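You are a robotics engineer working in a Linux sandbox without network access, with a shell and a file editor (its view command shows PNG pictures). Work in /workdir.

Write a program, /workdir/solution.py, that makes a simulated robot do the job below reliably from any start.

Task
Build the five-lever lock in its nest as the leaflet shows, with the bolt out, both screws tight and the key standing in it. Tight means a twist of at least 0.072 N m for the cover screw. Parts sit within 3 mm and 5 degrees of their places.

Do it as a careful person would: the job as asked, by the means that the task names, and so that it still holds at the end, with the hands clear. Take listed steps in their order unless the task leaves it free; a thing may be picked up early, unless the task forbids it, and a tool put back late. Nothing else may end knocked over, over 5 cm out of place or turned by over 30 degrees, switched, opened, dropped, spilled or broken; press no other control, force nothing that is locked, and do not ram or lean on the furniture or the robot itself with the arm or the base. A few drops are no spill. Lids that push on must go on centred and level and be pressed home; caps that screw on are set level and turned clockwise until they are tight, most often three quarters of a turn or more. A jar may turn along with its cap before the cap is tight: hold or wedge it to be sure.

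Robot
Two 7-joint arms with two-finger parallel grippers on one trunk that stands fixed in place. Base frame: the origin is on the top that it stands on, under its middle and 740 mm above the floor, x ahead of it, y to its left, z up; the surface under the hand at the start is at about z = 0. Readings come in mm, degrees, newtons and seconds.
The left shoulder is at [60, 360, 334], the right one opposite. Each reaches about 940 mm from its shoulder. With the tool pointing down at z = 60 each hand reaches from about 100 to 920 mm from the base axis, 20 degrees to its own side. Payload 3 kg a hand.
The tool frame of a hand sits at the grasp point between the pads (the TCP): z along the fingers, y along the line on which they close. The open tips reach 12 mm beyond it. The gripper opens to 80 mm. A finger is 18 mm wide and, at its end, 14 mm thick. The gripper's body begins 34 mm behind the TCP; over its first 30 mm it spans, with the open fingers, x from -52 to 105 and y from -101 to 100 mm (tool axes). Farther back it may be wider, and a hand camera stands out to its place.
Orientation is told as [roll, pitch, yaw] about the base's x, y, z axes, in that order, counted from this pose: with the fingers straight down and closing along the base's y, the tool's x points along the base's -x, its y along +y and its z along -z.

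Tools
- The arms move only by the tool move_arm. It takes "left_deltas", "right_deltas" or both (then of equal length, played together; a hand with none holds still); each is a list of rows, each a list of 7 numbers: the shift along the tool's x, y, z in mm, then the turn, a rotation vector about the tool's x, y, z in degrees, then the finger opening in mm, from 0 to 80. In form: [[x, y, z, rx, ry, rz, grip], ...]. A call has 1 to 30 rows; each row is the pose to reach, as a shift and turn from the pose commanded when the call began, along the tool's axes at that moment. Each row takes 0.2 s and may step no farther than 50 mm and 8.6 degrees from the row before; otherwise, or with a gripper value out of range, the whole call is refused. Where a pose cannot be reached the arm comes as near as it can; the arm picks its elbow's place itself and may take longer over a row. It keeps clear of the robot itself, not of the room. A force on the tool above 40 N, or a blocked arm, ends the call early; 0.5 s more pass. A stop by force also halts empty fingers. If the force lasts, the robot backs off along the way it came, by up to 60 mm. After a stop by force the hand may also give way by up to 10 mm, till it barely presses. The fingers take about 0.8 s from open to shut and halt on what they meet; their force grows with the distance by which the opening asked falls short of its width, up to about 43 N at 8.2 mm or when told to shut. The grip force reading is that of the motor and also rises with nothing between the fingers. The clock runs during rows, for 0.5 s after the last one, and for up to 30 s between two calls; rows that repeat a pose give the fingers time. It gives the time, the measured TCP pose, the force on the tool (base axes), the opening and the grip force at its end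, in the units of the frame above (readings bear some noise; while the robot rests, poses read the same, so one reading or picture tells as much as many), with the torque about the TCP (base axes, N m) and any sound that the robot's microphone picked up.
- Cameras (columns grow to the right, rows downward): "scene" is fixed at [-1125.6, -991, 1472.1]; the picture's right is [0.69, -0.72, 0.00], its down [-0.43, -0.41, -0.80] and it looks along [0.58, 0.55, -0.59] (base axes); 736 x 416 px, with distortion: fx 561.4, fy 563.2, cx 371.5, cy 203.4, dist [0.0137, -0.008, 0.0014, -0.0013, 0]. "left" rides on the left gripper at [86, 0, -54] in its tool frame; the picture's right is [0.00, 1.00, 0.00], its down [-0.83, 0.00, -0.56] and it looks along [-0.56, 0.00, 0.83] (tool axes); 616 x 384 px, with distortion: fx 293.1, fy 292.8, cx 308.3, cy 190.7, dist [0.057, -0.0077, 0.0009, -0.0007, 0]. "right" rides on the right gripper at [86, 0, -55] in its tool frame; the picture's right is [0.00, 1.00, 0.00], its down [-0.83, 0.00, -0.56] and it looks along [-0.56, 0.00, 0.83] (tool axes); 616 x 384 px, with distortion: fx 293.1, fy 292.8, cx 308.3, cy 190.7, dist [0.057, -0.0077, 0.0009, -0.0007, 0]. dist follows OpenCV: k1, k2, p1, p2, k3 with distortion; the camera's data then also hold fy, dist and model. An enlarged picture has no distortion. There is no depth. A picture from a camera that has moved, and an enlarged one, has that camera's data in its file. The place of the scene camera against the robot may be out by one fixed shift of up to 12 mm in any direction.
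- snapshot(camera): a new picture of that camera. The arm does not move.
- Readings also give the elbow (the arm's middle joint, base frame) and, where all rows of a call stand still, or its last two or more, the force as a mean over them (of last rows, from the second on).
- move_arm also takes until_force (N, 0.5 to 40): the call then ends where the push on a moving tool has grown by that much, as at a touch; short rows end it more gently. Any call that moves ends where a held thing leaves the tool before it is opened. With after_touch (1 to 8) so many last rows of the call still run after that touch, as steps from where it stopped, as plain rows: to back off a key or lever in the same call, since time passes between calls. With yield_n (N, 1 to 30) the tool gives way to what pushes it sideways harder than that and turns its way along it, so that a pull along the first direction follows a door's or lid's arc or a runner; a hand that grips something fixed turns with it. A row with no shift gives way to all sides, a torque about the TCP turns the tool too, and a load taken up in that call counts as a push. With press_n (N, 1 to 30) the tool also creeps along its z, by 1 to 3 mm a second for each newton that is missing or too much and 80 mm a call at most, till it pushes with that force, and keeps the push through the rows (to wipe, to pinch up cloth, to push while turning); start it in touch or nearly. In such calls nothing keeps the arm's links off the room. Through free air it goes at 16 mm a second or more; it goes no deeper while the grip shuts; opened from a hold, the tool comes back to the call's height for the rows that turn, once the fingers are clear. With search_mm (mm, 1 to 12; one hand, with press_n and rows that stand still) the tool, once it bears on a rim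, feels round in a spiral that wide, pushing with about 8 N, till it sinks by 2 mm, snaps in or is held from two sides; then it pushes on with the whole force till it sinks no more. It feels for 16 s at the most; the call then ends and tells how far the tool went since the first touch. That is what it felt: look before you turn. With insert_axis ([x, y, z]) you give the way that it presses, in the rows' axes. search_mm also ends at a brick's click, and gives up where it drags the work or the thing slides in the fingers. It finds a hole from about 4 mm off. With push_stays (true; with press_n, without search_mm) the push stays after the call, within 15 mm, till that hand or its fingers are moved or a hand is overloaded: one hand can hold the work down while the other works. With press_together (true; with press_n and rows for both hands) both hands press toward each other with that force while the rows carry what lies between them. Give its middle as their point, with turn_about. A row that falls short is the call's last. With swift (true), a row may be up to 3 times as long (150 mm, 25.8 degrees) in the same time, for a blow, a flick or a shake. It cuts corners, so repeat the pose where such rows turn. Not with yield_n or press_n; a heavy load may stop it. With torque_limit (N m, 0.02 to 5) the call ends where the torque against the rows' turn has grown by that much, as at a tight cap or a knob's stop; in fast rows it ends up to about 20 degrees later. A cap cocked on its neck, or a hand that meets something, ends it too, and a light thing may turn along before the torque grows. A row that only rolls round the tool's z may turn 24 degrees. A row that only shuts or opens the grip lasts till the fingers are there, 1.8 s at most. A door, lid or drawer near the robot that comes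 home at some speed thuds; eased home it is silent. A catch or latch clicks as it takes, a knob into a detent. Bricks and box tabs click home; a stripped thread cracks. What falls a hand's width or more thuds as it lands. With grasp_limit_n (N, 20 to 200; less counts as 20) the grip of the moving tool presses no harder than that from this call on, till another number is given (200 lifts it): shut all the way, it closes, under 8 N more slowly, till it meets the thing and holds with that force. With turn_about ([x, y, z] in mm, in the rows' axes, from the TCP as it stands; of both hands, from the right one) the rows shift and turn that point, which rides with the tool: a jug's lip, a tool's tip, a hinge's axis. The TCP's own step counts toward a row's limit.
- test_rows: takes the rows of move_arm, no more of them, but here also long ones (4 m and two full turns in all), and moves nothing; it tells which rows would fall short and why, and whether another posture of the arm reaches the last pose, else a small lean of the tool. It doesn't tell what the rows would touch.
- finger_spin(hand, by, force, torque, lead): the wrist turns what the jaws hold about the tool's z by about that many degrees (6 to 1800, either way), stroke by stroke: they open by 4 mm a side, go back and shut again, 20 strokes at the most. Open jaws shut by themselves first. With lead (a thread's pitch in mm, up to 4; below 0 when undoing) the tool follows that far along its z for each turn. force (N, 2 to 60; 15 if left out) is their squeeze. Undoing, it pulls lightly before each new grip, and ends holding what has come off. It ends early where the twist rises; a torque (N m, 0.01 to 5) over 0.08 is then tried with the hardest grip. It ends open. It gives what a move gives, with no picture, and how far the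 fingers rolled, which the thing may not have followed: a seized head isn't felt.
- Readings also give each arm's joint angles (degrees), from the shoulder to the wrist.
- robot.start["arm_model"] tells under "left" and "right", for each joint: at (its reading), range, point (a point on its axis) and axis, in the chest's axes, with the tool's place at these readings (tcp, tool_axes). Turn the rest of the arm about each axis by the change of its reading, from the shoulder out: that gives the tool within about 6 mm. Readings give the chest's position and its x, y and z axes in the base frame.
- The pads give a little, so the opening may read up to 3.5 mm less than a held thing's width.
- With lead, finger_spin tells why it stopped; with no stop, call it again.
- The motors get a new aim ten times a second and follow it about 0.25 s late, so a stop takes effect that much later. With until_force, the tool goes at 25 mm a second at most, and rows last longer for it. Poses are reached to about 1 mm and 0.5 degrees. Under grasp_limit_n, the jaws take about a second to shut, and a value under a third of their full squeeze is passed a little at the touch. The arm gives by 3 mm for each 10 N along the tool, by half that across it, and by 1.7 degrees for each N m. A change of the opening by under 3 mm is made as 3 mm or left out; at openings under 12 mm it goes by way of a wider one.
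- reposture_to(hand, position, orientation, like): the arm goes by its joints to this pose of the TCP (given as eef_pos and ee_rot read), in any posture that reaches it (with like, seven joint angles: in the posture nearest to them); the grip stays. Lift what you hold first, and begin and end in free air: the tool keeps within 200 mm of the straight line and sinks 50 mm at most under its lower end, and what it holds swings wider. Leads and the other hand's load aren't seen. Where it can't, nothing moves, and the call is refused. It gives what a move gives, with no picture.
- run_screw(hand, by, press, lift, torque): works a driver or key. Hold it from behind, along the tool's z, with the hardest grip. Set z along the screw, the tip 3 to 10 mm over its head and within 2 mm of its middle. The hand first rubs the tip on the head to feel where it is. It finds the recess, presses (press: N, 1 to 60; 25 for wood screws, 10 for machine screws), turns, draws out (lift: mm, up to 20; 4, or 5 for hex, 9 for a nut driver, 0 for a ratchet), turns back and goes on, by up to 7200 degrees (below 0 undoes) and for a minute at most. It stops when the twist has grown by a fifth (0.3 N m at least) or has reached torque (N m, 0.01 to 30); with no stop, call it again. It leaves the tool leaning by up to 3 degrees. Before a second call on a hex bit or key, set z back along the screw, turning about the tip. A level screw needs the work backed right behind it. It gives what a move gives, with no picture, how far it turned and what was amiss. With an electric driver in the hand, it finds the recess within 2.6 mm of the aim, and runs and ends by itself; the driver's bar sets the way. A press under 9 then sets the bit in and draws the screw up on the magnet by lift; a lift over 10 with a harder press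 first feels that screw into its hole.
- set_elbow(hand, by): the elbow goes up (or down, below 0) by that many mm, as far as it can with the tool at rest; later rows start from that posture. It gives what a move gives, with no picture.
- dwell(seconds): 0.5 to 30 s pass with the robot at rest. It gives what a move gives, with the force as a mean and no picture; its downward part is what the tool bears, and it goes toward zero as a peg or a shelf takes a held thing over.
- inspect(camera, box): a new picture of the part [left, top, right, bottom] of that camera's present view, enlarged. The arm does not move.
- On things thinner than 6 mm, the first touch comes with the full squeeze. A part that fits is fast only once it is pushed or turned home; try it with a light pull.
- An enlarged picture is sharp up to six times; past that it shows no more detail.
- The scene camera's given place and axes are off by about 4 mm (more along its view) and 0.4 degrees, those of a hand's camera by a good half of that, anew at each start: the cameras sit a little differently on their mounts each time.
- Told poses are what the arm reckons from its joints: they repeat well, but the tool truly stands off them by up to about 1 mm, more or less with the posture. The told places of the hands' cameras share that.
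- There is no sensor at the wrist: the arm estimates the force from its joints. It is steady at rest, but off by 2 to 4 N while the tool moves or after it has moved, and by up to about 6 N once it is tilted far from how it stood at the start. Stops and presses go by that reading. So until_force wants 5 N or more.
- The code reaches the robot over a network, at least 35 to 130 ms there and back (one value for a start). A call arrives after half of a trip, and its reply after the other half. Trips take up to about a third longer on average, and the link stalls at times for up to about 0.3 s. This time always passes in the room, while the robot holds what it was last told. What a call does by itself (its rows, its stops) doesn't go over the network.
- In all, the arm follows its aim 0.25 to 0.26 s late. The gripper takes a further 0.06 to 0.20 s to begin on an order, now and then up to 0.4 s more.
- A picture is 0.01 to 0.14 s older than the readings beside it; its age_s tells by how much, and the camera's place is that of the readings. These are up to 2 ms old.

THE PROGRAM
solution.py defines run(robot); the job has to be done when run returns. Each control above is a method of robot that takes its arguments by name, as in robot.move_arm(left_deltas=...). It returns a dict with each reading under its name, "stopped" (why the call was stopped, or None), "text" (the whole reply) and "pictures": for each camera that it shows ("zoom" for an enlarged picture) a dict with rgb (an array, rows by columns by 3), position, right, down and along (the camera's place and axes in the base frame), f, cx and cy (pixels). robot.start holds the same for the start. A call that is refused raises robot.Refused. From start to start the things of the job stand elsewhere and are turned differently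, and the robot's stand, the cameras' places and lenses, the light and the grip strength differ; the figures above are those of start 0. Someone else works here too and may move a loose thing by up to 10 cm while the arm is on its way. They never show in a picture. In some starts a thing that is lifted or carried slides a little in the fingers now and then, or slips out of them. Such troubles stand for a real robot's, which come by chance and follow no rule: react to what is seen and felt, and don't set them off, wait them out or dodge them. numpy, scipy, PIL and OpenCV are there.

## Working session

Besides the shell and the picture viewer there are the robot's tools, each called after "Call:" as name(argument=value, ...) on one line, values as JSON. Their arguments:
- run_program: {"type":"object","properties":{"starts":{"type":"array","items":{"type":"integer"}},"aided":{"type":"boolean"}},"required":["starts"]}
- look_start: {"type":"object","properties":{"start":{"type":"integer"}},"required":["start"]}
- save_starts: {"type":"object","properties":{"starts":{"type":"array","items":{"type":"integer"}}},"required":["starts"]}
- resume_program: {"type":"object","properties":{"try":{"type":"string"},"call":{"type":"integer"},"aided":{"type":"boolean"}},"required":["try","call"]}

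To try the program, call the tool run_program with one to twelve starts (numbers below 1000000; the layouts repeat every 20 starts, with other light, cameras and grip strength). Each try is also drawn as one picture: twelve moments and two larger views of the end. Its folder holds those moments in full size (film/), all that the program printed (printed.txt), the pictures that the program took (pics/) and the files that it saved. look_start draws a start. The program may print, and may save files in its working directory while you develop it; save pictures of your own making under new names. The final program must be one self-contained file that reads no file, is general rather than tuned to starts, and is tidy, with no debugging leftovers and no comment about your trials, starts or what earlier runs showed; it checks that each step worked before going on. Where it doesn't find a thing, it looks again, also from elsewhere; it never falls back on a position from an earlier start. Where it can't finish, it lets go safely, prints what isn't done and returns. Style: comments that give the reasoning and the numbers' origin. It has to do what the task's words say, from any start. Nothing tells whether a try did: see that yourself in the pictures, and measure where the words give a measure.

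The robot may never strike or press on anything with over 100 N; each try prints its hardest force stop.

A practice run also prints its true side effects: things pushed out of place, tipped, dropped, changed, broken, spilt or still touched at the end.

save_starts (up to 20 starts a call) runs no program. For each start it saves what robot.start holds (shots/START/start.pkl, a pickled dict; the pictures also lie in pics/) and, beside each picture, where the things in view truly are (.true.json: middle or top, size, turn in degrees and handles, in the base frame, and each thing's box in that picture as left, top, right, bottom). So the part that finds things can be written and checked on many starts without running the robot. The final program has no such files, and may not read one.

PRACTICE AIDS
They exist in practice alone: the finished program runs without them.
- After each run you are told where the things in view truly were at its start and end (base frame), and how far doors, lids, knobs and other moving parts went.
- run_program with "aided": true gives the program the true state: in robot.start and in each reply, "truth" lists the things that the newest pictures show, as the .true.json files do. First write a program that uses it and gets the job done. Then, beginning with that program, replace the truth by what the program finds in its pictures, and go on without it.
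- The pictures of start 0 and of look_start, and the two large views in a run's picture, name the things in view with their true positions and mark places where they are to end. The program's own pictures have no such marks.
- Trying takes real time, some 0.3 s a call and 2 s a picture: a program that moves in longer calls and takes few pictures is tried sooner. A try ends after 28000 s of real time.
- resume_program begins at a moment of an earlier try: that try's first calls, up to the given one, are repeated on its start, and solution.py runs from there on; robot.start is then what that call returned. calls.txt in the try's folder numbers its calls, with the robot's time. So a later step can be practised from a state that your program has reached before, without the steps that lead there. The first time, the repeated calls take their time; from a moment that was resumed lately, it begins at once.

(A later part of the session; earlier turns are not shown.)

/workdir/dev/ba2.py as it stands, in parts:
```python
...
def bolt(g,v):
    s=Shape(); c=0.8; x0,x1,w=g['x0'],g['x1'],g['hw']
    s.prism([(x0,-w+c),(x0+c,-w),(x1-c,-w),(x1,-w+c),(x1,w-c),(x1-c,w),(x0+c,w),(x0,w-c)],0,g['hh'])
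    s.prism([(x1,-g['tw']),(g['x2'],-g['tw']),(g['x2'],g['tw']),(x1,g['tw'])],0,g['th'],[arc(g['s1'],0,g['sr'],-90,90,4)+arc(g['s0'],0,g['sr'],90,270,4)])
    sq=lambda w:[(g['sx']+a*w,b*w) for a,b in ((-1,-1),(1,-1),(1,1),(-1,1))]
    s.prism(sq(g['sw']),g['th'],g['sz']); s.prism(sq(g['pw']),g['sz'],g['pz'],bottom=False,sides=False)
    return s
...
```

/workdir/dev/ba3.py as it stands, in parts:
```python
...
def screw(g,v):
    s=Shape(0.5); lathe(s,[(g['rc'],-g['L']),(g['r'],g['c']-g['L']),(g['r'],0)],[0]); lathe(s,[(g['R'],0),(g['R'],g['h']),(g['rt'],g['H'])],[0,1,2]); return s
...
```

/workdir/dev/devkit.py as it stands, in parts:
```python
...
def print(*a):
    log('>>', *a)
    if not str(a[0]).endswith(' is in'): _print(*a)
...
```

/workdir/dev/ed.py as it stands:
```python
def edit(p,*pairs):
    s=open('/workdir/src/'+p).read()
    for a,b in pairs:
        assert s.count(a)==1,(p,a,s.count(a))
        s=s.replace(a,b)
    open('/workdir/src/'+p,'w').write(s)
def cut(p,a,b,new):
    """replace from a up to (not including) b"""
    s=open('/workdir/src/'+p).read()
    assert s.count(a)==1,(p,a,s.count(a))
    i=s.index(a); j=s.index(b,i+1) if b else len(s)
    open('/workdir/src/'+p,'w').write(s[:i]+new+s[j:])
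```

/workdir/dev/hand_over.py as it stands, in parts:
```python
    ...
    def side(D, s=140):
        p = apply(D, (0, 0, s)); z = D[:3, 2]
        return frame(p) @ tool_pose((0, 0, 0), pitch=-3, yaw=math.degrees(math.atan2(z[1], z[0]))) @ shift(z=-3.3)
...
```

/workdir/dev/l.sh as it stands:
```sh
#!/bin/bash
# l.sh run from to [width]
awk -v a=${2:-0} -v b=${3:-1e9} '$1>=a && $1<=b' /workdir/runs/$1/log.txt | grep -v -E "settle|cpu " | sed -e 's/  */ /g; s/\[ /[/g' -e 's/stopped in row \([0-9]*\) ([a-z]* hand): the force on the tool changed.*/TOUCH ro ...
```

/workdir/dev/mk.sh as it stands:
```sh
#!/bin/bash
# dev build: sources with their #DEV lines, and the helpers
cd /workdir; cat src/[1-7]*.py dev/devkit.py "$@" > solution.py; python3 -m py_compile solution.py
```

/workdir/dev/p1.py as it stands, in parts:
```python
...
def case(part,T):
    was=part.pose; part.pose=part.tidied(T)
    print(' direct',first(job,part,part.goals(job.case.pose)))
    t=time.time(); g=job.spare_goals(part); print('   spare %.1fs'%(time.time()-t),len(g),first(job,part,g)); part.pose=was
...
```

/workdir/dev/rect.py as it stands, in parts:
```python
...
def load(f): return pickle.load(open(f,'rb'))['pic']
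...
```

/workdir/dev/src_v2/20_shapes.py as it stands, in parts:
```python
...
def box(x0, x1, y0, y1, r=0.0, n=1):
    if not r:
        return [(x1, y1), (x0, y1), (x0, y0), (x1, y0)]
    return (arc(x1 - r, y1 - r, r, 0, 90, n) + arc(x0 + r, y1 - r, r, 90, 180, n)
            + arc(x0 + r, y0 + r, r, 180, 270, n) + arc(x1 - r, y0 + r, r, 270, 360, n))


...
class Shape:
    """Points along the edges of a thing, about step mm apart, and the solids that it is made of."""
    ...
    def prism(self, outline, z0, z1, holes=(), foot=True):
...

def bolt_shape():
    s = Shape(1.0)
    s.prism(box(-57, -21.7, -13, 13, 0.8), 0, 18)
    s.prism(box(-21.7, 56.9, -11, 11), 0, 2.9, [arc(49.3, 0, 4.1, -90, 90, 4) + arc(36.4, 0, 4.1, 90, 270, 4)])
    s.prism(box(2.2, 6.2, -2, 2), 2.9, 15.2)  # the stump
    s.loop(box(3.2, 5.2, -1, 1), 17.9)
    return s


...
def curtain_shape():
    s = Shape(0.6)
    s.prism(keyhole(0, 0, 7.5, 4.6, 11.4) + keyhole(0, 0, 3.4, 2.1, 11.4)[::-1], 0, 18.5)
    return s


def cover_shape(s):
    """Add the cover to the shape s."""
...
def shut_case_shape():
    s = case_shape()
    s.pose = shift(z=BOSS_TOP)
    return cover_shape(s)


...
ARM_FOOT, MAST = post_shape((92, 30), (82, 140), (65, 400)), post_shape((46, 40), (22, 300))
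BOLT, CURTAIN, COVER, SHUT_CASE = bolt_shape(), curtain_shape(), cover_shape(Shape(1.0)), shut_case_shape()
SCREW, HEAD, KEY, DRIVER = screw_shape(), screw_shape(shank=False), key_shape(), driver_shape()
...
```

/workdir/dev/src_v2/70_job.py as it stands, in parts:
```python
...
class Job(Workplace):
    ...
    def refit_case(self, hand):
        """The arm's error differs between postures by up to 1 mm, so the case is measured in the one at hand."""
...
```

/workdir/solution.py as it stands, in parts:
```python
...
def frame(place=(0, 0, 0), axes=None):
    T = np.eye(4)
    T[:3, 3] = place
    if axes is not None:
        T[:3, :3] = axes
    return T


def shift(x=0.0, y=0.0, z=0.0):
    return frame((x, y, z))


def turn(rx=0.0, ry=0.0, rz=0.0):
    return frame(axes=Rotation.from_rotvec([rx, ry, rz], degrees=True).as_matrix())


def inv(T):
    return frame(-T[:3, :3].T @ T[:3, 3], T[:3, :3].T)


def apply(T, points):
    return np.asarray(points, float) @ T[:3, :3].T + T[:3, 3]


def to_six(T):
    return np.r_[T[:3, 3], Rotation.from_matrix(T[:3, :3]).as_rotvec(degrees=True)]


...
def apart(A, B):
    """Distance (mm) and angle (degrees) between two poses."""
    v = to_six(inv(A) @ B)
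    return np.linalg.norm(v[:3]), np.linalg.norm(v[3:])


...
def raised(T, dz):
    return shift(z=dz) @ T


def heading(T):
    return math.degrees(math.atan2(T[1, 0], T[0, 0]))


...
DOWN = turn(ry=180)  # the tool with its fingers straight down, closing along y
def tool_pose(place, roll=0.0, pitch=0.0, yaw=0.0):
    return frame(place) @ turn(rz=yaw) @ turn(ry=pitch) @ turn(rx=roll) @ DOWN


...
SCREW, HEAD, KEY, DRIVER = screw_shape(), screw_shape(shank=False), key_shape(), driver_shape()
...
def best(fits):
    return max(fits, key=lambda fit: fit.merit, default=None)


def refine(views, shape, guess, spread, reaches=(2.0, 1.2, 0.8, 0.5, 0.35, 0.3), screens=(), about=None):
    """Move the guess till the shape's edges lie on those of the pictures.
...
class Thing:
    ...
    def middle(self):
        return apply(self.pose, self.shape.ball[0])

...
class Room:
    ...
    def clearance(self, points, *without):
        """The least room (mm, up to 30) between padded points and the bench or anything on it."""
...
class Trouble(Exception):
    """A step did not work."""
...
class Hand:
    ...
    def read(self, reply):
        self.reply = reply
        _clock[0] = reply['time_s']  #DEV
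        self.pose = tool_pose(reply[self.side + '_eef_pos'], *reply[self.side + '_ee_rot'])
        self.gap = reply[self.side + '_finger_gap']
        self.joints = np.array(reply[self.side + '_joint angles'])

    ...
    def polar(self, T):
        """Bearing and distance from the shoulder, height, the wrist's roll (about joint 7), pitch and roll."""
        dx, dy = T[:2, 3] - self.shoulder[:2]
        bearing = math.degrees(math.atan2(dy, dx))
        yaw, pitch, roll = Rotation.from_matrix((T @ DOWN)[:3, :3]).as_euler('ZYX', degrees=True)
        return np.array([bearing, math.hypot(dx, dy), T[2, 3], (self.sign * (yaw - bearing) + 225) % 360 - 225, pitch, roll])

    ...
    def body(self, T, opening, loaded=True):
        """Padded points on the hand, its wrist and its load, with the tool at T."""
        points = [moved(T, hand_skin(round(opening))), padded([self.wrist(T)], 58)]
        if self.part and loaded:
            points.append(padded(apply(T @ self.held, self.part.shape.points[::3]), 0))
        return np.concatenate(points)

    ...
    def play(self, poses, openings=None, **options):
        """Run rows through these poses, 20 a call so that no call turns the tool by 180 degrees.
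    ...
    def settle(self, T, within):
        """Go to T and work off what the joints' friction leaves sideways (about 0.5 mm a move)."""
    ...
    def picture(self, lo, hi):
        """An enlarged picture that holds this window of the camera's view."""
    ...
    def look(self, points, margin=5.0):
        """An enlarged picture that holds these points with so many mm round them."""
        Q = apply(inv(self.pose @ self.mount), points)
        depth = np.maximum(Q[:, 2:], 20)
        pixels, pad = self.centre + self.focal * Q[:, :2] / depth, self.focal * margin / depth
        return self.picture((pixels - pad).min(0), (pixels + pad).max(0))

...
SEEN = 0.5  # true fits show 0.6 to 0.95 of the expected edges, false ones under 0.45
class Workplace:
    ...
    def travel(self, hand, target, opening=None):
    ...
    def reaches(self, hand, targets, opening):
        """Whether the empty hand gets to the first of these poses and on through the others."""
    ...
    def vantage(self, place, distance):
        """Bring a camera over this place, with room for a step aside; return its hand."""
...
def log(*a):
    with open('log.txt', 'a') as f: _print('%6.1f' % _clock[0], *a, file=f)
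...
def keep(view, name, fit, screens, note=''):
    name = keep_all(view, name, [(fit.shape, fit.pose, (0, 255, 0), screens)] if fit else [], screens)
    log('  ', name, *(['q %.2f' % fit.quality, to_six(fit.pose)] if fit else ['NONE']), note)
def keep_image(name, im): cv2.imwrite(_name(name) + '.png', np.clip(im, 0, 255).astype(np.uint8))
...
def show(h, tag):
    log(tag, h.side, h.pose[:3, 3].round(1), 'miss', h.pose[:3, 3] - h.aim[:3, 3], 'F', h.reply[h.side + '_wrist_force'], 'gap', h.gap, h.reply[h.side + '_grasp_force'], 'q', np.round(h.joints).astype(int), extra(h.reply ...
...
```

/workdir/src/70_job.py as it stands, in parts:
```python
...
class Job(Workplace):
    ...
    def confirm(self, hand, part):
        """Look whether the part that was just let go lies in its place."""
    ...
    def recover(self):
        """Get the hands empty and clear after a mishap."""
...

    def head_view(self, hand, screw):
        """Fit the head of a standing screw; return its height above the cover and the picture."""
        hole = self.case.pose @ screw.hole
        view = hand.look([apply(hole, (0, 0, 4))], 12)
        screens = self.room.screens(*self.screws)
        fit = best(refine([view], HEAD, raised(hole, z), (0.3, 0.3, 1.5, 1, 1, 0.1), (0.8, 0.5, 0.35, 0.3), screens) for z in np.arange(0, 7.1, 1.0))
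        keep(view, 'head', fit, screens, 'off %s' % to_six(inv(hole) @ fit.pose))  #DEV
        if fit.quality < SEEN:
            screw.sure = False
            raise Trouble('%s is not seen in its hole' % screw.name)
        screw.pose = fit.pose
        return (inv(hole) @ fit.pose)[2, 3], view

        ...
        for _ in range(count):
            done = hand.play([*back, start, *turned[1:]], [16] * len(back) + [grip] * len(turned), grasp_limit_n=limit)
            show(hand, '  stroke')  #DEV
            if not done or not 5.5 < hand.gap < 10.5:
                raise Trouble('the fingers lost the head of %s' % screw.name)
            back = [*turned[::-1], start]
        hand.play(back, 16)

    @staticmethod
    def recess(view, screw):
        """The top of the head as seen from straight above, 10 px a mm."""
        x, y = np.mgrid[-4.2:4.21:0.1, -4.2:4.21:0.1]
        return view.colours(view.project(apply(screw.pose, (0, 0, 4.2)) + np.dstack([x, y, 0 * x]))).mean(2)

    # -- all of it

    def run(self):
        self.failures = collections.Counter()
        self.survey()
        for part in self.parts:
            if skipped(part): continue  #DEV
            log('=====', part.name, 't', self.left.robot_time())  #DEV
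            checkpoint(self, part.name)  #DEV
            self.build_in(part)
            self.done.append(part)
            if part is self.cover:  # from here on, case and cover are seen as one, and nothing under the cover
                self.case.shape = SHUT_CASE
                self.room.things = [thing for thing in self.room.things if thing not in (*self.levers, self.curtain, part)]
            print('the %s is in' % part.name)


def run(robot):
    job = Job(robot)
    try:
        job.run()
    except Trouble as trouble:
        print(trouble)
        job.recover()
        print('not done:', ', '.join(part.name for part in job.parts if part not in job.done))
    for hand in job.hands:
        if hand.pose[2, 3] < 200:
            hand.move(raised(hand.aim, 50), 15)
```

```bash
cd /workdir && dev/l.sh 045_start25 405 680 260 | sed "s/\['head pan, tilt: \[[-0-9., ]*\]'//" | cut -c1-200
```

```text
 406.3 peck 0 off [0.25 0.28 0.56]
 409.0 070_screw_1 q 0.95 [332.41 -48.41 37.89 -0.14 -0.52 -92.47] score 0.58
 409.0 placed screw 1 off [0.09 0.41 0.06 0.15 -0.56 -2.48]
 409.0 tighten right yaw -180.0 swing 167 cost 0.0934483691031703
 413.3 071_case q 0.81 [301.19 -2.01 0.39 0.21 -0.14 -89.94] change [0.78 0.14 -0.09 0.12 -0.09 0.06]
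 413.3 072_head q 0.93 [332.14 -49.04 37.71 0.35 0.04 -89.94] off [0.03 0.04 4.84 -0.02 0.2 -0. ]
 419.2 stroke right [335. -48.9 46.6] miss [0. 0. 0.] F [9.5, 2.2, 0.3] gap 8.0 31.1 q [69 18 -15 151 22 12 20] []
 424.4 ! right [335.7 -48.8 47.4] miss [3.56 0.25 1.32] F [18.8, 3.6, 0.9] gap 8.0 30.9 q [69 18 -16 151 22 13 19] []
 424.4 stroke right [335.7 -48.8 47.4] miss [0. 0. 0.] F [18.8, 3.6, 0.9] gap 8.0 30.9 q [69 18 -16 151 22 13 19] []
 429.3 stroke right [334.5 -49.2 47.7] miss [0. 0. 0.] F [23.1, 3.0, 2.6] gap 8.0 31.6 q [71 18 -17 151 23 13 18] []
 433.4 ! right [319.2 -44.6 45.2] miss [-12.94 4.45 -0.88] F [-0.7, 2.6, 0.3] gap 3.2 0.1 q [45 16 5 152 -4 12 -72] ['stopped in row 13 (right hand): the held thing left the tool; the commanded pose i
 433.4 stroke right [319.2 -44.6 45.2] miss [0. 0. 0.] F [-0.7, 2.6, 0.3] gap 3.2 0.1 q [45 16 5 152 -4 12 -72] ['stopped in row 13 (right hand): the held thing left the tool; the commanded pose is no
 433.4 >> the fingers lost the head of screw 1
 436.4 tighten right yaw -180.0 swing 167 cost 0.10547525680237861
 441.3 073_case q 0.92 [302.12 -2.59 0.44 0.18 -0.2 -89.87] change [0.58 0.92 0.04 0.02 -0.06 0.07]
 441.3 074_head q 0.94 [333.1 -49.66 37.82 0.21 -0.19 -89.87] off [0.15 0.03 4.83 0.01 0.03 -0. ]
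 447.6 stroke right [334.9 -49.1 46.2] miss [2.44 0.25 -0.11] F [5.8, 3.1, 0.9] gap 7.9 31.6 q [75 18 -21 151 29 13 15] []
 453.0 stroke right [334. -49.4 46.4] miss [1.54 -0.05 0.09] F [3.6, 4.2, 0.3] gap 8.0 31.0 q [75 18 -21 151 28 13 16] []
 458.2 stroke right [334.1 -49.4 46.6] miss [1.64 -0.05 0.29] F [5.1, 2.1, -0.6] gap 7.8 29.9 q [74 18 -20 151 28 13 16] []
 464.0 stroke right [334.5 -49.3 46.3] miss [2.04 0.05 -0.01] F [3.5, 4.4, 0.0] gap 8.0 30.8 q [74 18 -20 151 28 13 16] []
 469.8 stroke right [333.9 -49.4 46.2] miss [0. 0. 0.] F [4.2, 1.1, 0.3] gap 7.9 30.2 q [74 18 -20 151 28 13 16] []
 474.6 stroke right [335.2 -49. 46.3] miss [0. 0. 0.] F [10.0, 2.7, 1.2] gap 7.8 30.2 q [72 18 -18 151 26 13 16] []
 479.8 ! right [335.6 -48.8 48.6] miss [3.14 0.55 2.29] F [18.7, 0.8, 1.4] gap 8.0 31.5 q [73 18 -19 151 25 13 17] []
 479.8 stroke right [335.6 -48.8 48.6] miss [0. 0. 0.] F [18.7, 0.8, 1.4] gap 8.0 31.5 q [73 18 -19 151 25 13 17] []
 484.5 stroke right [332.4 -49.6 45.7] miss [-0.06 -0.25 -0.61] F [19.9, 2.0, 1.7] gap 7.9 30.8 q [74 18 -20 151 28 13 16] []
 490.6 stroke right [331.7 -49.7 45.8] miss [-0.76 -0.35 -0.51] F [18.2, 3.3, -0.3] gap 8.0 30.4 q [74 18 -20 151 27 13 16] []
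 494.0 ! right [325.9 -50.2 45.1] miss [-6.56 -0.85 -1.61] F [-0.8, -0.8, 2.8] gap 15.7 0.1 q [34 17 12 152 -14 13 -121] []
 495.4 075_head q 0.81 [333.08 -49.27 36.13 0.02 -0.13 -89.87] off [-0.24 0.01 3.15 -0.15 -0.05 0. ]
 500.1 stroke right [333.9 -49.3 45.8] miss [0. 0. 0.] F [5.3, 4.4, -0.1] gap 8.0 31.3 q [74 18 -20 151 28 13 17] []
 505.4 stroke right [335.1 -49.2 46.4] miss [2.02 0.07 0.22] F [9.8, 2.1, 0.7] gap 7.9 29.7 q [72 18 -18 151 26 13 16] []
 510.8 stroke right [335. -49.3 46.2] miss [1.92 -0.03 0.02] F [6.0, 5.1, -0.1] gap 7.8 32.4 q [72 18 -18 151 26 13 17] []
 516.2 stroke right [334.7 -49.3 46.2] miss [1.62 -0.03 0.02] F [7.1, 2.2, -0.8] gap 7.8 30.2 q [72 18 -18 151 25 14 17] []
 521.6 stroke right [335.3 -49.2 46.7] miss [2.22 0.07 0.52] F [9.0, 1.1, 0.1] gap 7.5 28.5 q [72 18 -18 151 25 14 18] []
 527.1 stroke right [335.2 -49.2 46.6] miss [2.12 0.07 0.42] F [9.5, 1.9, 1.1] gap 7.4 28.9 q [72 18 -18 151 25 13 17] []
 532.5 stroke right [335.1 -49.2 46.5] miss [2.02 0.07 0.32] F [8.8, 1.8, -0.6] gap 7.4 32.8 q [71 18 -18 151 25 13 17] []
 538.2 stroke right [331.9 -49.7 46.1] miss [-1.18 -0.43 -0.08] F [-0.1, -0.4, 2.7] gap 7.6 30.3 q [72 18 -18 151 24 14 18] []
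 543.1 stroke right [332. -49.7 46.2] miss [-1.08 -0.43 0.02] F [-0.6, 1.9, 0.0] gap 7.6 30.6 q [72 18 -18 151 25 14 17] []
 547.1 076_head q 0.83 [333.03 -49.53 33.86 0.25 -0.57 -89.87] off [0.02 -0.05 0.88 0.28 -0.18 0. ]
 551.4 stroke right [333.6 -49.2 46.2] miss [0.58 0.33 0.02] F [0.8, 0.3, -0.6] gap 7.9 24.9 q [44 17 4 152 -6 12 -82] []
 554.4 077_head q 0.86 [333.02 -49.51 33.91 0.39 -0.57 -89.87] off [-0. -0.07 0.93 0.37 -0.1 0. ]
 554.4 likeness 0.99
 554.4 >> the screw 1 is in
 554.4 ===== screw 2 t 554.4
 554.4 plan screw 2 right hold (0, 0, 1.5) pitch 50 yaw 53 -> 0 lean 27 cost 2.1 room 2.3 2.2 
 560.7 awkward right 2.4 [46. 31. -11. 123. -9. 75. -12.]
 560.7 079_screw_2 q 0.75 [408.45 -217.69 3.83 -35.03 71.49 43.78] score 0.35
 562.0 080_screw_2_stereo q 0.76 [408.42 -217.58 4.45 -34.88 71.32 43.83] flat
 568.1 grip short 0.2 off [0.63 0.17 0.58] right [410.6 -214.5 15.5] miss [-0.66 -0.57 0.74] F [0.9, 0.4, 0.7] gap 7.9 27.3 q [44 36 -13 124 -10 68 -14] []
 577.4 082_case q 0.79 [302.67 -2.55 0.52 0.15 0.06 -89.82] change [-0.04 0.56 0.08 -0.18 0.15 0.05]
 577.4 083_screw_2_held q 0.70 [271.3 44.96 49.86 -0.15 0.56 -0.08] change [0.44 -0.05 0.01 -0. 1.03 -0.03] slid q 0.70 [0.75 -0.07 3.53 0.01 6.43 -0.07]
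 581.9 peck 0 off [-0.41 -0.02 0.49]
 584.6 084_screw_2 q 0.94 [271.46 44.73 38.08 -0.56 -0.02 -89.82] score 0.55
 584.6 placed screw 2 off [-0.45 -0.03 0.09 -0.41 -0.51 -0. ]
 584.6 tighten right yaw -165.0 swing 167 cost 0.10338655904069191
 584.6 awkward right 3.4 [134. 30. -61. 151. -15. 8. 93.]
 594.0 085_case q 0.82 [301.87 -3.09 0.46 0.22 -0.21 -89.88] change [0.55 -0.81 -0.06 0.22 -0.13 -0.06]
 594.0 086_head q 0.87 [270.57 44.01 37.65 0.24 -0.02 -89.88] off [-0.17 -0.02 4.94 -0.11 0.14 -0. ]
 602.5 ! right [273. 45.4 46.1] miss [3.27 1.61 -0.6 ] F [9.2, 5.1, 0.7] gap 8.2 31.2 q [20 27 35 141 -44 22 67] []
 602.5 stroke right [273. 45.4 46.1] miss [0. 0. 0.] F [9.2, 5.1, 0.7] gap 8.2 31.2 q [20 27 35 141 -44 22 67] []
 607.9 ! right [273.1 45.2 48.2] miss [3.37 1.41 1.5 ] F [14.8, 9.8, 0.5] gap 7.9 31.0 q [20 26 36 141 -44 22 66] []
 607.9 stroke right [273.1 45.2 48.2] miss [0. 0. 0.] F [14.8, 9.8, 0.5] gap 7.9 31.0 q [20 26 36 141 -44 22 66] []
 612.7 stroke right [271.5 44.6 48.9] miss [0. 0. 0.] F [20.6, 11.0, 2.7] gap 8.0 31.1 q [20 26 35 142 -44 21 66] []
 616.6 ! right [257.1 54.9 48.3] miss [-12.63 11.11 1.6 ] F [1.5, -0.6, -0.9] gap 3.7 0.1 q [10 32 46 140 -53 26 13] ['stopped in row 16 (right hand): the force on the tool passed its limit at 50 N (t
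 616.6 stroke right [257.1 54.9 48.3] miss [0. 0. 0.] F [1.5, -0.6, -0.9] gap 3.7 0.1 q [10 32 46 140 -53 26 13] ['stopped in row 16 (right hand): the force on the tool passed its limit at 50 N (the r
 616.6 >> the fingers lost the head of screw 2
 619.8 tighten right yaw -165.0 swing 167 cost 0.1208942966008038
 622.9 limber right 0.4 [2. 26. 56. 143. -43. 30. 7.] [64. 13. 0. 145. 3. 22. -26.] 
 627.8 087_case q 0.86 [302.18 -3. 0.42 0.56 -0.32 -89.96] change [-0.09 0.31 -0.04 0.29 0.14 -0.08]
 627.8 088_head q 0.40 [270.85 43.9 33.64 0.4 -0.28 -89.96] off [-0.01 0.03 1.01 -0.13 -0.08 0. ]
 627.8 >> screw 2 is not seen in its hole
 638.6 spots 
 638.6 090_screw_2 q 0.93 [275.61 40.23 37.04 17.12 32.2 -52.17] score 0.67
 641.5 091_screw_2_stereo q 0.92 [275.62 40.23 39.01 16.77 32.16 -54.04] TILTED (flat 0.55)
 641.5 092_case q 0.88 [303.8 -2.33 -0.1 0.51 -0.27 -89.98] change [-0.68 1.62 -0.53 -0.07 0. -0.02]
 641.5 plan screw 2 left hold (0, 0, 1.5) pitch 50 yaw -55 -> -60 lean 15 cost 0.6 room 5.0 7.7 
 645.2 limber right 0.8 [50. 15. 5. 116. 21. 66. 43.] [9. 22. 49. 117. 5. 62. 55.] 
 657.6 093_screw_2 q 0.95 [274.57 41.34 38.95 16.87 31.98 -53.68] score 0.72
 659.7 094_screw_2_stereo q 0.94 [274.8 41. 40.11 16.73 31.3 -53.78] TILTED (flat 0.51)
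 665.8 grip short 0.6 off [0.57 -0.69 -0.32] left [276.4 37.4 52.6] miss [-0.64 -0.29 -0.44] F [2.1, 0.6, -2.5] gap 8.0 24.5 q [36 35 20 120 -10 78 9] []
 671.7 096_case q 0.72 [303.03 -1.91 0.62 0.17 -0.23 -90.07] change [-0.42 -0.76 0.72 -0.24 -0.19 -0.08]
 671.7 097_screw_2_held q 0.89 [271.96 44.87 49.64 0.48 -4.02 -59.99] change [-0.26 0.2 -0. -1.14 -2.9 0.93] slid q 0.89 [-0.32 0.26 -0.24 -0.95 -2.74 0.79]
 676.0 peck 0 off [-0.26 0.25 0.07]
 678.7 098_screw_2 q 0.92 [272.17 45.34 37.78 0.16 -0.32 -92.66] score 0.65
 678.7 placed screw 2 off [-0.19 0.23 -0.07 0.05 -0.07 -2.59]
 678.7 tighten left yaw -15.000000000000002 swing 167 cost 0.09214173210685939
```

```bash
cd /workdir && cat runs/*/log.txt runs/*/printed.txt runs/*/calls.txt 2>/dev/null | grep -o -E "(commanded|fell short|falls short|not reach|could not)[^\"']{0,140}" | sed -E 's/[-0-9.]+/N/g' | sort | uniq -c | sort -rn | head -20; ls runs/045_start25 | grep -v -E "jpg|pkl" | head -20; grep -h "   ! " runs/04[0-5]*/log.txt | grep -v -E "stopped in row" | sed "s/\['head pan, tilt: \[[-0-9., ]*\]'//" | awk '{$1=$1};1' | cut -c1-330 | tail -20
```

```text
     92 commanded pose now lies on the row
     35 commanded pose is now the measured one
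     18 could not be put in
      2 commanded pose is now the measured one [
      2 commanded pose is now the measured one 
      2 commanded pose is now the measured on
078_recess.png
103_recess.png
106_recess.png
calls.txt
film
film.png
log.txt
pics
printed.txt
solution.py
188.5 ! right [ 533.5 -398.2 339.1] miss [-2.63 -1.55 0.59] F [0.3, 1.9, -0.2] gap 80.0 0.1 q [ 42 -10 -46 124 -3 73 27] []
101.5 ! right [ 301.6 -678.9 432.6] miss [1.6 1.1 2.6] F [1.2, 0.2, 2.6] gap 80.0 0.0 q [ -9 -36 -34 132 -20 80 16] []
550.3 ! left [328.6 -7.4 47.3] miss [-0.1 -3.1 -0.4] F [3.9, 0.9, 9.3] gap 7.9 26.2 q [ 83 32 -18 126 -32 57 -29] ['the left tool went since the first touch: [-0.4, -3.0, -0.1]']
567.2 ! left [331.3 -6.8 47.4] miss [2.7 0.6 0.1] F [-0.1, 5.7, 13.1] gap 7.9 26.6 q [ 80 32 -15 124 -31 59 -28] ['the left tool went since the first touch: [2.8, 0.7, 0.0]']
589.9 ! left [332. -3. 47.5] miss [ 3. 1.8 -1.4] F [-0.2, 4.0, 10.5] gap 7.9 25.9 q [ 78 31 -13 125 -33 59 -28] ['the left tool went since the first touch: [3.0, 1.7, -1.3]']
606.7 ! left [332. -5.9 47.5] miss [ 0. -2.9 0. ] F [4.1, -0.9, 8.8] gap 7.9 26.1 q [ 76 31 -11 125 -35 58 -27] ['the left tool went since the first touch: [-0.2, -3.0, 0.0]']
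191.8 ! right [339.9 -51.1 51. ] miss [ 2.6 2.1 -1.4] F [-1.5, 2.2, 5.4] gap 7.9 30.2 q [ 7 22 33 144 31 30 -140] ['the right tool went since the first touch: [2.6, 2.0, -1.3]']
260.9 ! left [399.2 -51.8 114. ] miss [ 5.12 -1.12 2.1 ] F [0.5, 2.6, -1.8] gap 23.6 0.2 q [33 43 16 90 4 93 18] []
342.2 ! right [ 310.8 -581.4 31.6] miss [ 0.08 -0.2 3.51] F [-3.7, 5.0, 15.7] gap 23.0 0.8 q [-41 29 -10 134 26 68 5] []
117.5 ! right [ 375.3 -604.7 378.1] miss [ 1.59 -1.46 -2.48] F [0.8, 0.6, -0.3] gap 79.6 0.1 q [-18 -28 -18 138 -8 72 12] ]
664.7 ! left [ 301.9 -320.4 127. ] miss [-2.73 0.61 -1.75] F [-0.8, -1.2, -0.8] gap 39.6 0.1 q [ 52 40 19 101 -14 22 -13] ]
293.5 ! left [372.7 401.6 479.8] miss [ 2.7 1.6 -0.2] F [0.3, 0.0, -0.2] gap 79.5 0.1 q [ 3 -44 -7 136 -5 88 -2] []
424.4 ! right [335.7 -48.8 47.4] miss [3.56 0.25 1.32] F [18.8, 3.6, 0.9] gap 8.0 30.9 q [ 69 18 -16 151 22 13 19] []
479.8 ! right [335.6 -48.8 48.6] miss [3.14 0.55 2.29] F [18.7, 0.8, 1.4] gap 8.0 31.5 q [ 73 18 -19 151 25 13 17] []
494.0 ! right [325.9 -50.2 45.1] miss [-6.56 -0.85 -1.61] F [-0.8, -0.8, 2.8] gap 15.7 0.1 q [ 34 17 12 152 -14 13 -121] []
602.5 ! right [273. 45.4 46.1] miss [ 3.27 1.61 -0.6 ] F [9.2, 5.1, 0.7] gap 8.2 31.2 q [ 20 27 35 141 -44 22 67] []
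607.9 ! right [273.1 45.2 48.2] miss [3.37 1.41 1.5 ] F [14.8, 9.8, 0.5] gap 7.9 31.0 q [ 20 26 36 141 -44 22 66] []
```

```bash
cd /workdir && cat runs/*/log.txt runs/*/printed.txt runs/*/calls.txt 2>/dev/null | grep -E "commanded pose now lies" | grep -o -E "(stopped|row)[^\"]{0,300}" | sed -E 's/[-0-9.]+/N/g' | sort | uniq -c | sort -rn | head -8;  cat runs/*/log.txt runs/*/printed.txt runs/*/calls.txt 2>/dev/null | grep -o -E "stopped in row[^\"]{0,300}" | sed -E 's/[-0-9.]+/N/g; s/(left|right)/H/g' | cut -c1-260| sort | uniq -c | sort -rn | head -20; head -c 1500 runs/045_start25/calls.txt; grep -l "short" runs/*/printed.txt | head
```

```text
     35 stopped in row N (left hand): the force on the tool changed by as much as was asked; the commanded pose now lies on the row's line, as far along as the tool got
     29 stopped in row N (right hand): the force on the tool changed by as much as was asked; the commanded pose now lies on the row's line, as far along as the tool go
      9 stopped in row N (right hand): the force on the tool changed by as much as was asked; the commanded pose now lies on the row's line, as far along as the tool got 
      7 stopped in row N (right hand): the force on the tool changed by as much as was asked; the commanded pose now lies on the row's line, as far along as the tool got
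      5 stopped in row N (right hand): the force on the tool changed by as much as was asked; the commanded pose now lies on the row's line, as far along as the tool g
      3 stopped in row N (right hand): the force on the tool changed by as much as was asked; the commanded pose now lies on the row's line, as far along as the tool got [
      3 stopped in row N (left hand): the force on the tool changed by as much as was asked; the commanded pose now lies on the row's line, as far along as the tool go
      1 stopped in row N (left hand): the force on the tool changed by as much as was asked; the commanded pose now lies on the row's line, as far along as the tool got [
     42 stopped in row N (H hand): the force on the tool changed by as much as was asked; the commanded pose now lies on the row's line, as far along as the tool got
     32 stopped in row N (H hand): the force on the tool changed by as much as was asked; the commanded pose now lies on the row's line, as far along as the tool go
     25 stopped in row N (H hand): the force on the tool changed by as much
     20 stopped in row N (H hand): it sank and bears again, or is held from two sides; the commanded pose is now the measured one']
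     15 stopped in row N (H hand): the force on the tool changed by as muc
      9 stopped in row N (H hand): the force on the tool changed by as much as was asked; the commanded pose now lies on the row's line, as far along as the tool got 
      8 stopped in row N (H hand): the held thing H the tool; the commanded pose is now the measured one']
      5 stopped in row N (H hand): the force on the tool changed by as much as was asked; the commanded pose now lies on the row's line, as far along as the tool g
      5 stopped in row N (H hand): it sank and bears again, or is held fro
      4 stopped in row N (H hand): the force on the tool changed by as much as was asked; the commanded pose now lies on the row's line, as far along as the tool got [
      4 stopped in row N (H hand): the arm was blocked (forearm on something outside); the commanded pose is now the measured one']
      3 stopped in row N (H hand): the force on the tool changed by as mu
      3 stopped in row N (H hand): it sank and bears again, or is held from
      2 stopped in row N (H hand): the force on the tool passed its limit at N N (the readings are from after the stop); the commanded pose is now the measured on']
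      2 stopped in row N (H hand): the force
      2 stopped in row N (H hand): it sank and bears again, or is held from two sides; the commanded pose is now the measured one 
      1 stopped in row N (H hand): the held thing H the tool; the commanded pose is now the measured one [
      1 stopped in row N (H hand): the force on the tool passed its limit at N N (the readings are from after the stop); the commanded pose is now the measured one']
      1 stopped in row N (H hand): the arm was blocked; the commanded pose is now the measured one']
1 1.2 s move_arm
2 2.5 s move_arm
3 4.1 s move_arm
4 4.2 s inspect
5 6.2 s move_arm
6 6.3 s inspect
7 7.9 s move_arm
8 7.9 s inspect
9 8.0 s inspect
10 9.8 s move_arm
11 9.9 s inspect
12 10.0 s inspect
13 10.3 s inspect
14 10.4 s inspect
15 10.4 s inspect
16 10.5 s inspect
17 10.6 s inspect
18 10.7 s inspect
19 10.8 s inspect
20 10.9 s inspect
21 12.4 s inspect
22 16.6 s inspect
23 16.7 s inspect
24 21.3 s inspect
25 21.7 s inspect
26 24.3 s reposture_to
27 28.5 s move_arm
28 28.5 s test_rows
29 32.2 s move_arm
30 32.3 s inspect
31 33.4 s move_arm
32 33.5 s inspect
33 34.7 s move_arm
34 35.6 s move_arm
35 37.6 s move_arm
36 39.0 s move_arm
37 40.2 s move_arm
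38 43.2 s move_arm
39 43.3 s inspect
40 45.1 s move_arm
41 46.7 s move_arm
42 48.3 s move_arm
43 48.4 s test_rows
44 50.6 s move_arm
45 50.6 s inspect
46 51.4 s inspect
47 52.8 s move_arm
48 52.8 s inspect
49 53.6 s inspect
50 54.0 s test_rows
51 58.8 s move_arm
52 60.8 s move_arm
53 60.8 s inspect
54 62.2 s move_arm
55 62.3 s inspect
56 63.5 s move_arm
57 64.5 s move_arm
58 66.3 s move_arm
59 67.7 s move_arm
60 68.9 s move_arm
61 70.7 s move_arm
62 70.7 s inspect
63 72.6 s move_arm
64 72.7 s inspect
65 73.3 s inspect
66 74.5 s move_arm
67 75.3 s move_arm
68 76.0 s move_arm
69 76.8 s move_arm
70 77.6 s move_arm
71 81.2 s move_arm
72 82.5 s move_arm
73 83.9 s move_arm
74 84.0 s inspect
75 85.5 s test_rows
76 90.5 s move_arm
77 92.5 s move_arm
78 92.6 s inspect
79 93.8 s move_arm
80 93.8 s inspect
81 95.1 s move_arm
82 96.1runs/006_start1/printed.txt
runs/022_start3/printed.txt
runs/023_start3/printed.txt
runs/036_start3/printed.txt
```

```bash
cd /workdir && grep -h -i "short" runs/006_start1/printed.txt runs/022_start3/printed.txt runs/023_start3/printed.txt runs/036_start3/printed.txt | cut -c1-330 | head -12; grep -h -E "fell|reach" runs/*/log.txt | grep -v " test " | cut -c1-400 | tail -5; python3 - <<'E'
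import pickle,glob
f=glob.glob('/workdir/shots/*/start.pkl')[0]
s=pickle.load(open(f,'rb'))
print(list(s.keys())); print(s['text'][:1500])
E
```

```text
right (57, -175) 0 0.2 right hand would fall short: row 1, 2 (row 1: joint 2, 4 at its end (1 is at the shoulder); short by 225.0 mm and 0.0 degrees; no clear posture reaches the last pose from here; it does with the tool turned by [-30.0, 0.0, 0.0] degrees about the base axes)
right (57, -175) 90 0.2 right hand would fall short: row 1, 2 (row 1: joint 2, 4 at its end (1 is at the shoulder); short by 224.0 mm and 47.0 degrees; no clear posture reaches the last pose from here; it does with the tool turned by [-21.0, -21.0, 0.0] degrees about the base axes)
right (57, -175) -90 0.3 right hand would fall short: row 1, 2 (row 1: joint 2, 4 at its end (1 is at the shoulder); short by 224.0 mm and 47.0 degrees; another posture of the arm reaches the last pose)
right (57, -175) 179 0.4 right hand would fall short: row 1, 2 (row 1: joint 2, 4 at its end (1 is at the shoulder); short by 225.0 mm and 94.0 degrees; no clear posture reaches the last pose from here; it does with the tool turned by [-22.0, -21.0, 0.0] degrees about the base axes)
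left (57, -175) 0 0.5 left hand would fall short: row 1, 2 (row 1: the arm would meet the robot's body; short by 23.0 mm and 0.0 degrees; no clear posture reaches the last pose from here; it does with the tool turned by [-30.0, 0.0, 0.0] degrees about the base axes)
left (57, -175) 90 0.5 left hand would fall short: row 1, 2 (row 1: the arm would meet the robot's body; short by 145.0 mm and 22.0 degrees; no clear posture reaches the last pose from here; it does with the tool turned by [-30.0, 0.0, 0.0] degrees about the base axes)
left (57, -175) -90 0.4 left hand would fall short: row 1 (row 1: the arm would meet the other arm; short by 5.0 mm and 1.0 degrees; another posture of the arm reaches the last pose)
left (57, -175) 179 0.4 left hand would fall short: row 1, 2 (row 1: the arm would meet the robot's body; short by 260.0 mm and 79.0 degrees; no clear posture reaches the last pose from here; it does with the tool turned by [-22.0, -21.0, 0.0] degrees about the base axes)
right (130, 31) 0 0.5 right hand would fall short: row 2 (row 2: the arm would meet the robot's body; short by 22.0 mm and 0.0 degrees; no clear posture reaches the last pose from here; it does with the tool turned by [-15.0, 0.0, 0.0] degrees about the base axes)
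right (130, 31) -90 0.5 right hand would fall short: row 1, 2 (row 1: the arm would meet the robot's body; short by 35.0 mm and 7.0 degrees; no clear posture reaches the last pose from here; it does with the tool turned by [0.0, 15.0, 0.0] degrees about the base axes)
left (260, 354) 0 0.2 left hand would fall short: row 1, 2 (row 1: the arm would meet the robot's body; short by 100.0 mm and 0.0 degrees; no clear posture reaches the last pose from here; it does with the tool turned by [-11.0, 11.0, 0.0] degrees about the base axes)
left (260, 354) 90 0.3 left hand would fall short: row 1, 2 (row 1: the arm would meet the robot's body; short by 99.0 mm and 45.0 degrees; no clear posture reaches the last pose from here; it does with the tool turned by [-11.0, 11.0, 0.0] degrees about the base axes)
 681.3    -> left [454.7 396.4 244.6] miss [ 0.04  0.27 -0.37] F [1.7, 1.2, -0.7] gap 80.0 0.2 q [ 12  -5 -16 135  -3  74  -3] ['left hand out of reach, approached as far as the arm can: row 1']
 682.2    -> left [454.7 396.4 244.6] miss [ 0.04  0.27 -0.37] F [1.7, 1.2, -0.7] gap 80.0 0.0 q [ 12  -5 -16 135  -3  74  -3] ['left hand out of reach, approached as far as the arm can: row 1']
  33.4    -> right [ 299.4 -679.9  429.9] miss [-0.6  0.1 -0.1] F [0.6, -0.8, 1.4] gap 80.0 0.0 q [-43 -29  -8 133  -4  76   0] ['right hand out of reach, approached as far as the arm can: row 1']
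  38.7    -> left [184.7 -61.5  67.4] miss [ 0.53 -0.    0.05] F [-0.5, -0.8, -0.9] gap 49.0 0.0 q [ 58  20  12 137  12  41  25] ['left hand out of reach, approached as far as the arm can: row 1']
 155.2    -> left [369.2 401.4 479.1] miss [-0.8  1.4 -0.9] F [-0.3, 0.7, 0.4] gap 80.0 0.0 q [ 14 -46 -14 136 -10  89   4] ['left hand out of reach, approached as far as the arm can: row 1']
['stopped', 'text', 'time_s', 'left_eef_pos', 'left_ee_rot', 'left_wrist_force', 'left_ft_torque', 'left_finger_gap', 'left_grasp_force', 'left_joint angles', 'left_elbow', 'right_eef_pos', 'right_ee_rot', 'right_wrist_force', 'right_ft_torque', 'right_finger_gap', 'right_grasp_force', 'right_joint angles', 'right_elbow', 'chest position', 'chest axes', 'pictures', 'arm_model']
time_s: 0.0
left_eef_pos: [477.5, 291.6, 282.1]
left_ee_rot: [0.0, 0.1, 0.0]
left_wrist_force: [0.0, 0.0, 0.0]
left_ft_torque: [0.0, 0.0, 0.0]
left_finger_gap: 79.9
left_grasp_force: 0.0
left_joint angles: [6.0, -17.8, 3.3, 145.7, 1.3, 52.2, 8.3]
left_elbow: [41.0, 356.8, 660.0]
right_eef_pos: [604.9, -73.1, 278.1]
right_ee_rot: [0.0, 0.0, 0.0]
right_wrist_force: [0.0, 0.0, 0.0]
right_ft_torque: [0.0, 0.0, 0.0]
right_finger_gap: 79.9
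right_grasp_force: 0.1
right_joint angles: [22.2, 14.5, 5.9, 107.7, -1.8, 57.9, 28.9]
right_elbow: [203.8, -291.8, 619.2]
chest position: [-0.1, -0.1, 334.0]
chest axes: [[1.0, 0.0004, 0.0], [-0.0004, 1.0, 0.0], [0.0, 0.0, 1.0]]
```

```bash
cd /workdir && python3 - <<'E'
exec(open('dev/ed.py').read())
cut('70_job.py','    def head_view(self, hand, screw):','    @staticmethod\n    def recess','''    def head_view(self, hand, screw, above):
        """Fit the head of a standing screw from the pose above; return its height over the cover and the picture."""
        hand.settle(above, 1)
        self.refit_case(hand)
        hole = self.case.pose @ screw.hole
        view = hand.look([apply(hole, (0, 0, 4))], 12)
        screens = self.room.screens(*self.screws)
        fit = best(refine([view], HEAD, raised(hole, z), (0.3, 0.3, 1.5, 1, 1, 0.1), (0.8, 0.5, 0.35, 0.3), screens)
                   for z in range(8))
        keep(view, 'head', fit, screens, 'off %s' % to_six(inv(hole) @ fit.pose))  #DEV
        if fit.quality < SEEN:
            screw.sure = False
            raise Trouble('%s is not seen in its hole' % screw.name)
        screw.pose = fit.pose
        return (inv(hole) @ fit.pose)[2, 3], view

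    def turning_hand(self, screw):
        """A hand, its pose at the start of a stroke, and the longest stroke (degrees) that it has room for."""
        options = []
        for hand, yaw, swing in itertools.product(self.hands, range(-180, 180, 15), (167, 119, 71)):
            # The fingertips stay 1.6 mm above the cover, and so have 1.4 mm of the seated head's side.
            poses = [tool_pose(apply(self.case.pose @ screw.hole, (0, 0, 13.6)), yaw=yaw - a) for a in np.linspace(0, swing, 6)]
            twists = [hand.polar(T)[3] for T in poses]
            if np.ptp(twists) < 180:
                cost = max(map(hand.strain, poses)) + (167 - swing) / 40 + abs(np.mean(twists) + 45) / 200
                options.append((cost + apart(hand.aim, poses[0])[0] / 500, hand, poses, swing))
        for cost, hand, poses, swing in sorted(options, key=lambda option: option[0]):
            if (cost < math.inf and all(self.room.clearance(hand.body(raised(T, 6), 18), screw) > 5 for T in poses)
                    and self.reaches(hand, [raised(poses[0], 35), *poses], 18)):
                log('  tighten', hand.side, 'yaw', heading(poses[0] @ DOWN), 'swing', swing, 'cost', cost)  #DEV
                return hand, poses[0], swing
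        raise Trouble('no hand can turn %s' % screw.name)

    def tighten(self, screw):
        """Turn a standing screw home with the fingers."""
        hand, start, swing = self.turning_hand(screw)
        above = raised(start, 35)
        self.travel(hand, above, 18)
        height, view = self.head_view(hand, screw, above)
        start = frame(apply(screw.pose, (0, 0, 13.6 - height)), start[:3, :3])
        stalls = 0
        while stalls < 4:
            # M5 has a pitch of 0.8 mm.  Once the screw is tight, the pads just slip on its head.
            start = self.strokes(hand, start, swing, math.ceil(np.clip(height / 0.8 * 360 + 150, 1, 1400) / swing), 3.5)
            before, (height, view) = height, self.head_view(hand, screw, above)
            if height < 1.2:
                first = self.recess(view, screw)
                self.strokes(hand, start, 45, 1, 0)
                height, view = self.head_view(hand, screw, above)
                likeness = cv2.matchTemplate(self.recess(view, screw), first[12:-12, 12:-12], cv2.TM_CCOEFF_NORMED).max()
                log('  likeness %.2f' % likeness)  #DEV
                keep_image('recess', np.hstack([first, self.recess(view, screw)]))  #DEV
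                if likeness > 0.9:
                    return
            stalls += height > before - 0.5
        raise Trouble('%s does not go in' % screw.name)

    def strokes(self, hand, start, swing, count, grip):
        """Shut on a head, turn clockwise, open and turn back, so many times; return the start, centred on the head."""
        hand.settle(raised(start, 8), 1)
        hand.settle(start, 0.5)
        centre, n, limit = hand.aim, math.ceil(swing / 23.9), 200 if grip else 28
        offset = start @ inv(centre)
        for _ in range(count):
            turned = [centre @ turn(rz=swing * i / n) @ shift(z=0.4 * i / n) for i in range(n + 1)]
            done = hand.play(turned, grip, grasp_limit_n=limit)
            show(hand, '  stroke')  #DEV
            if not done or not 5.5 < hand.gap < 10.5:
                raise Trouble('the fingers lost the head of the screw')
            # A head that is gripped off centre pulls the tool aside, by twice that much after half a turn.
            pull = shift(*0.4 * (hand.pose - turned[-1])[:2, 3])
            hand.aim, centre = turned[-1], pull @ centre
            hand.play([hand.aim] + [pull @ T for T in turned[-2::-1]] + [centre], 16)
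        return offset @ centre

''')
cut('70_job.py','''            print('the %s is in' % part.name)''',None,'''            print('the %s is in' % part.name)
        self.last_look()

    def last_look(self):
        """From well above, so that the hands end clear, check what can still be seen of the parts."""
        hand = self.vantage(self.case.middle(), 230)
        if hand:
            self.refit_case(hand)
            for part in (self.bolt, self.key):
                part.sure = False
                self.confirm(hand, part)


def run(robot):
    job = Job(robot)
    try:
        job.run()
    except Trouble as trouble:
        print(trouble)
        job.recover()
        print('not done:', ', '.join(part.name for part in job.parts if part not in job.done))
''')
E
dev/mk.sh; grep -n "def strokes" -A22 solution.py | head -5
```

```text
1953:    def strokes(self, hand, start, swing, count, grip):
1954-        """Shut on a head, turn clockwise, open and turn back, so many times; return the start, centred on the head."""
1955-        hand.settle(raised(start, 8), 1)
1956-        hand.settle(start, 0.5)
1957-        centre, n, limit = hand.aim, math.ceil(swing / 23.9), 200 if grip else 28
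```

```bash
cd /workdir && python3 - <<'E'
exec(open('dev/ed.py').read())
edit('70_job.py',("hand.play([hand.aim] + [pull @ T for T in turned[-2::-1]] + [centre], 16)","hand.play([hand.aim] + [pull @ T for T in turned[::-1]], 16)"),
("                self.case.shape = SHUT_CASE\n","                self.case.shape, self.bolt.shape = SHUT_CASE, BOLT_HEAD\n"),
("""                part.sure = False
                self.confirm(hand, part)
""","""                self.done.remove(part)
                part.sure = False
                self.confirm(hand, part)
                self.done.append(part)
"""))
edit('20_shapes.py',("""def bolt_shape():
    s = Shape(1.0)
    s.prism(box(-57, -21.7, -13, 13, 0.8), 0, 18)
""","""def bolt_head_shape():
    s = Shape(1.0)
    s.prism(box(-57, -21.7, -13, 13, 0.8), 0, 18)
    return s


def bolt_shape():
    s = bolt_head_shape()
"""),
("BOLT, CURTAIN, COVER, SHUT_CASE = bolt_shape(), curtain_shape(), cover_shape(Shape(1.0)), shut_case_shape()","BOLT, BOLT_HEAD, CURTAIN = bolt_shape(), bolt_head_shape(), curtain_shape()\nCOVER, SHUT_CASE = cover_shape(Shape(1.0)), shut_case_shape()"))
E
dev/mk.sh; wc -l src/*.py; uptime
```

```text
    89 src/10_geom.py
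   326 src/20_shapes.py
   276 src/30_vision.py
   257 src/40_room.py
   274 src/50_hand.py
   325 src/60_find.py
   472 src/70_job.py
  2019 total
 17:40:14 up  5:16,  0 users,  load average: 0.07, 0.05, 0.18
```

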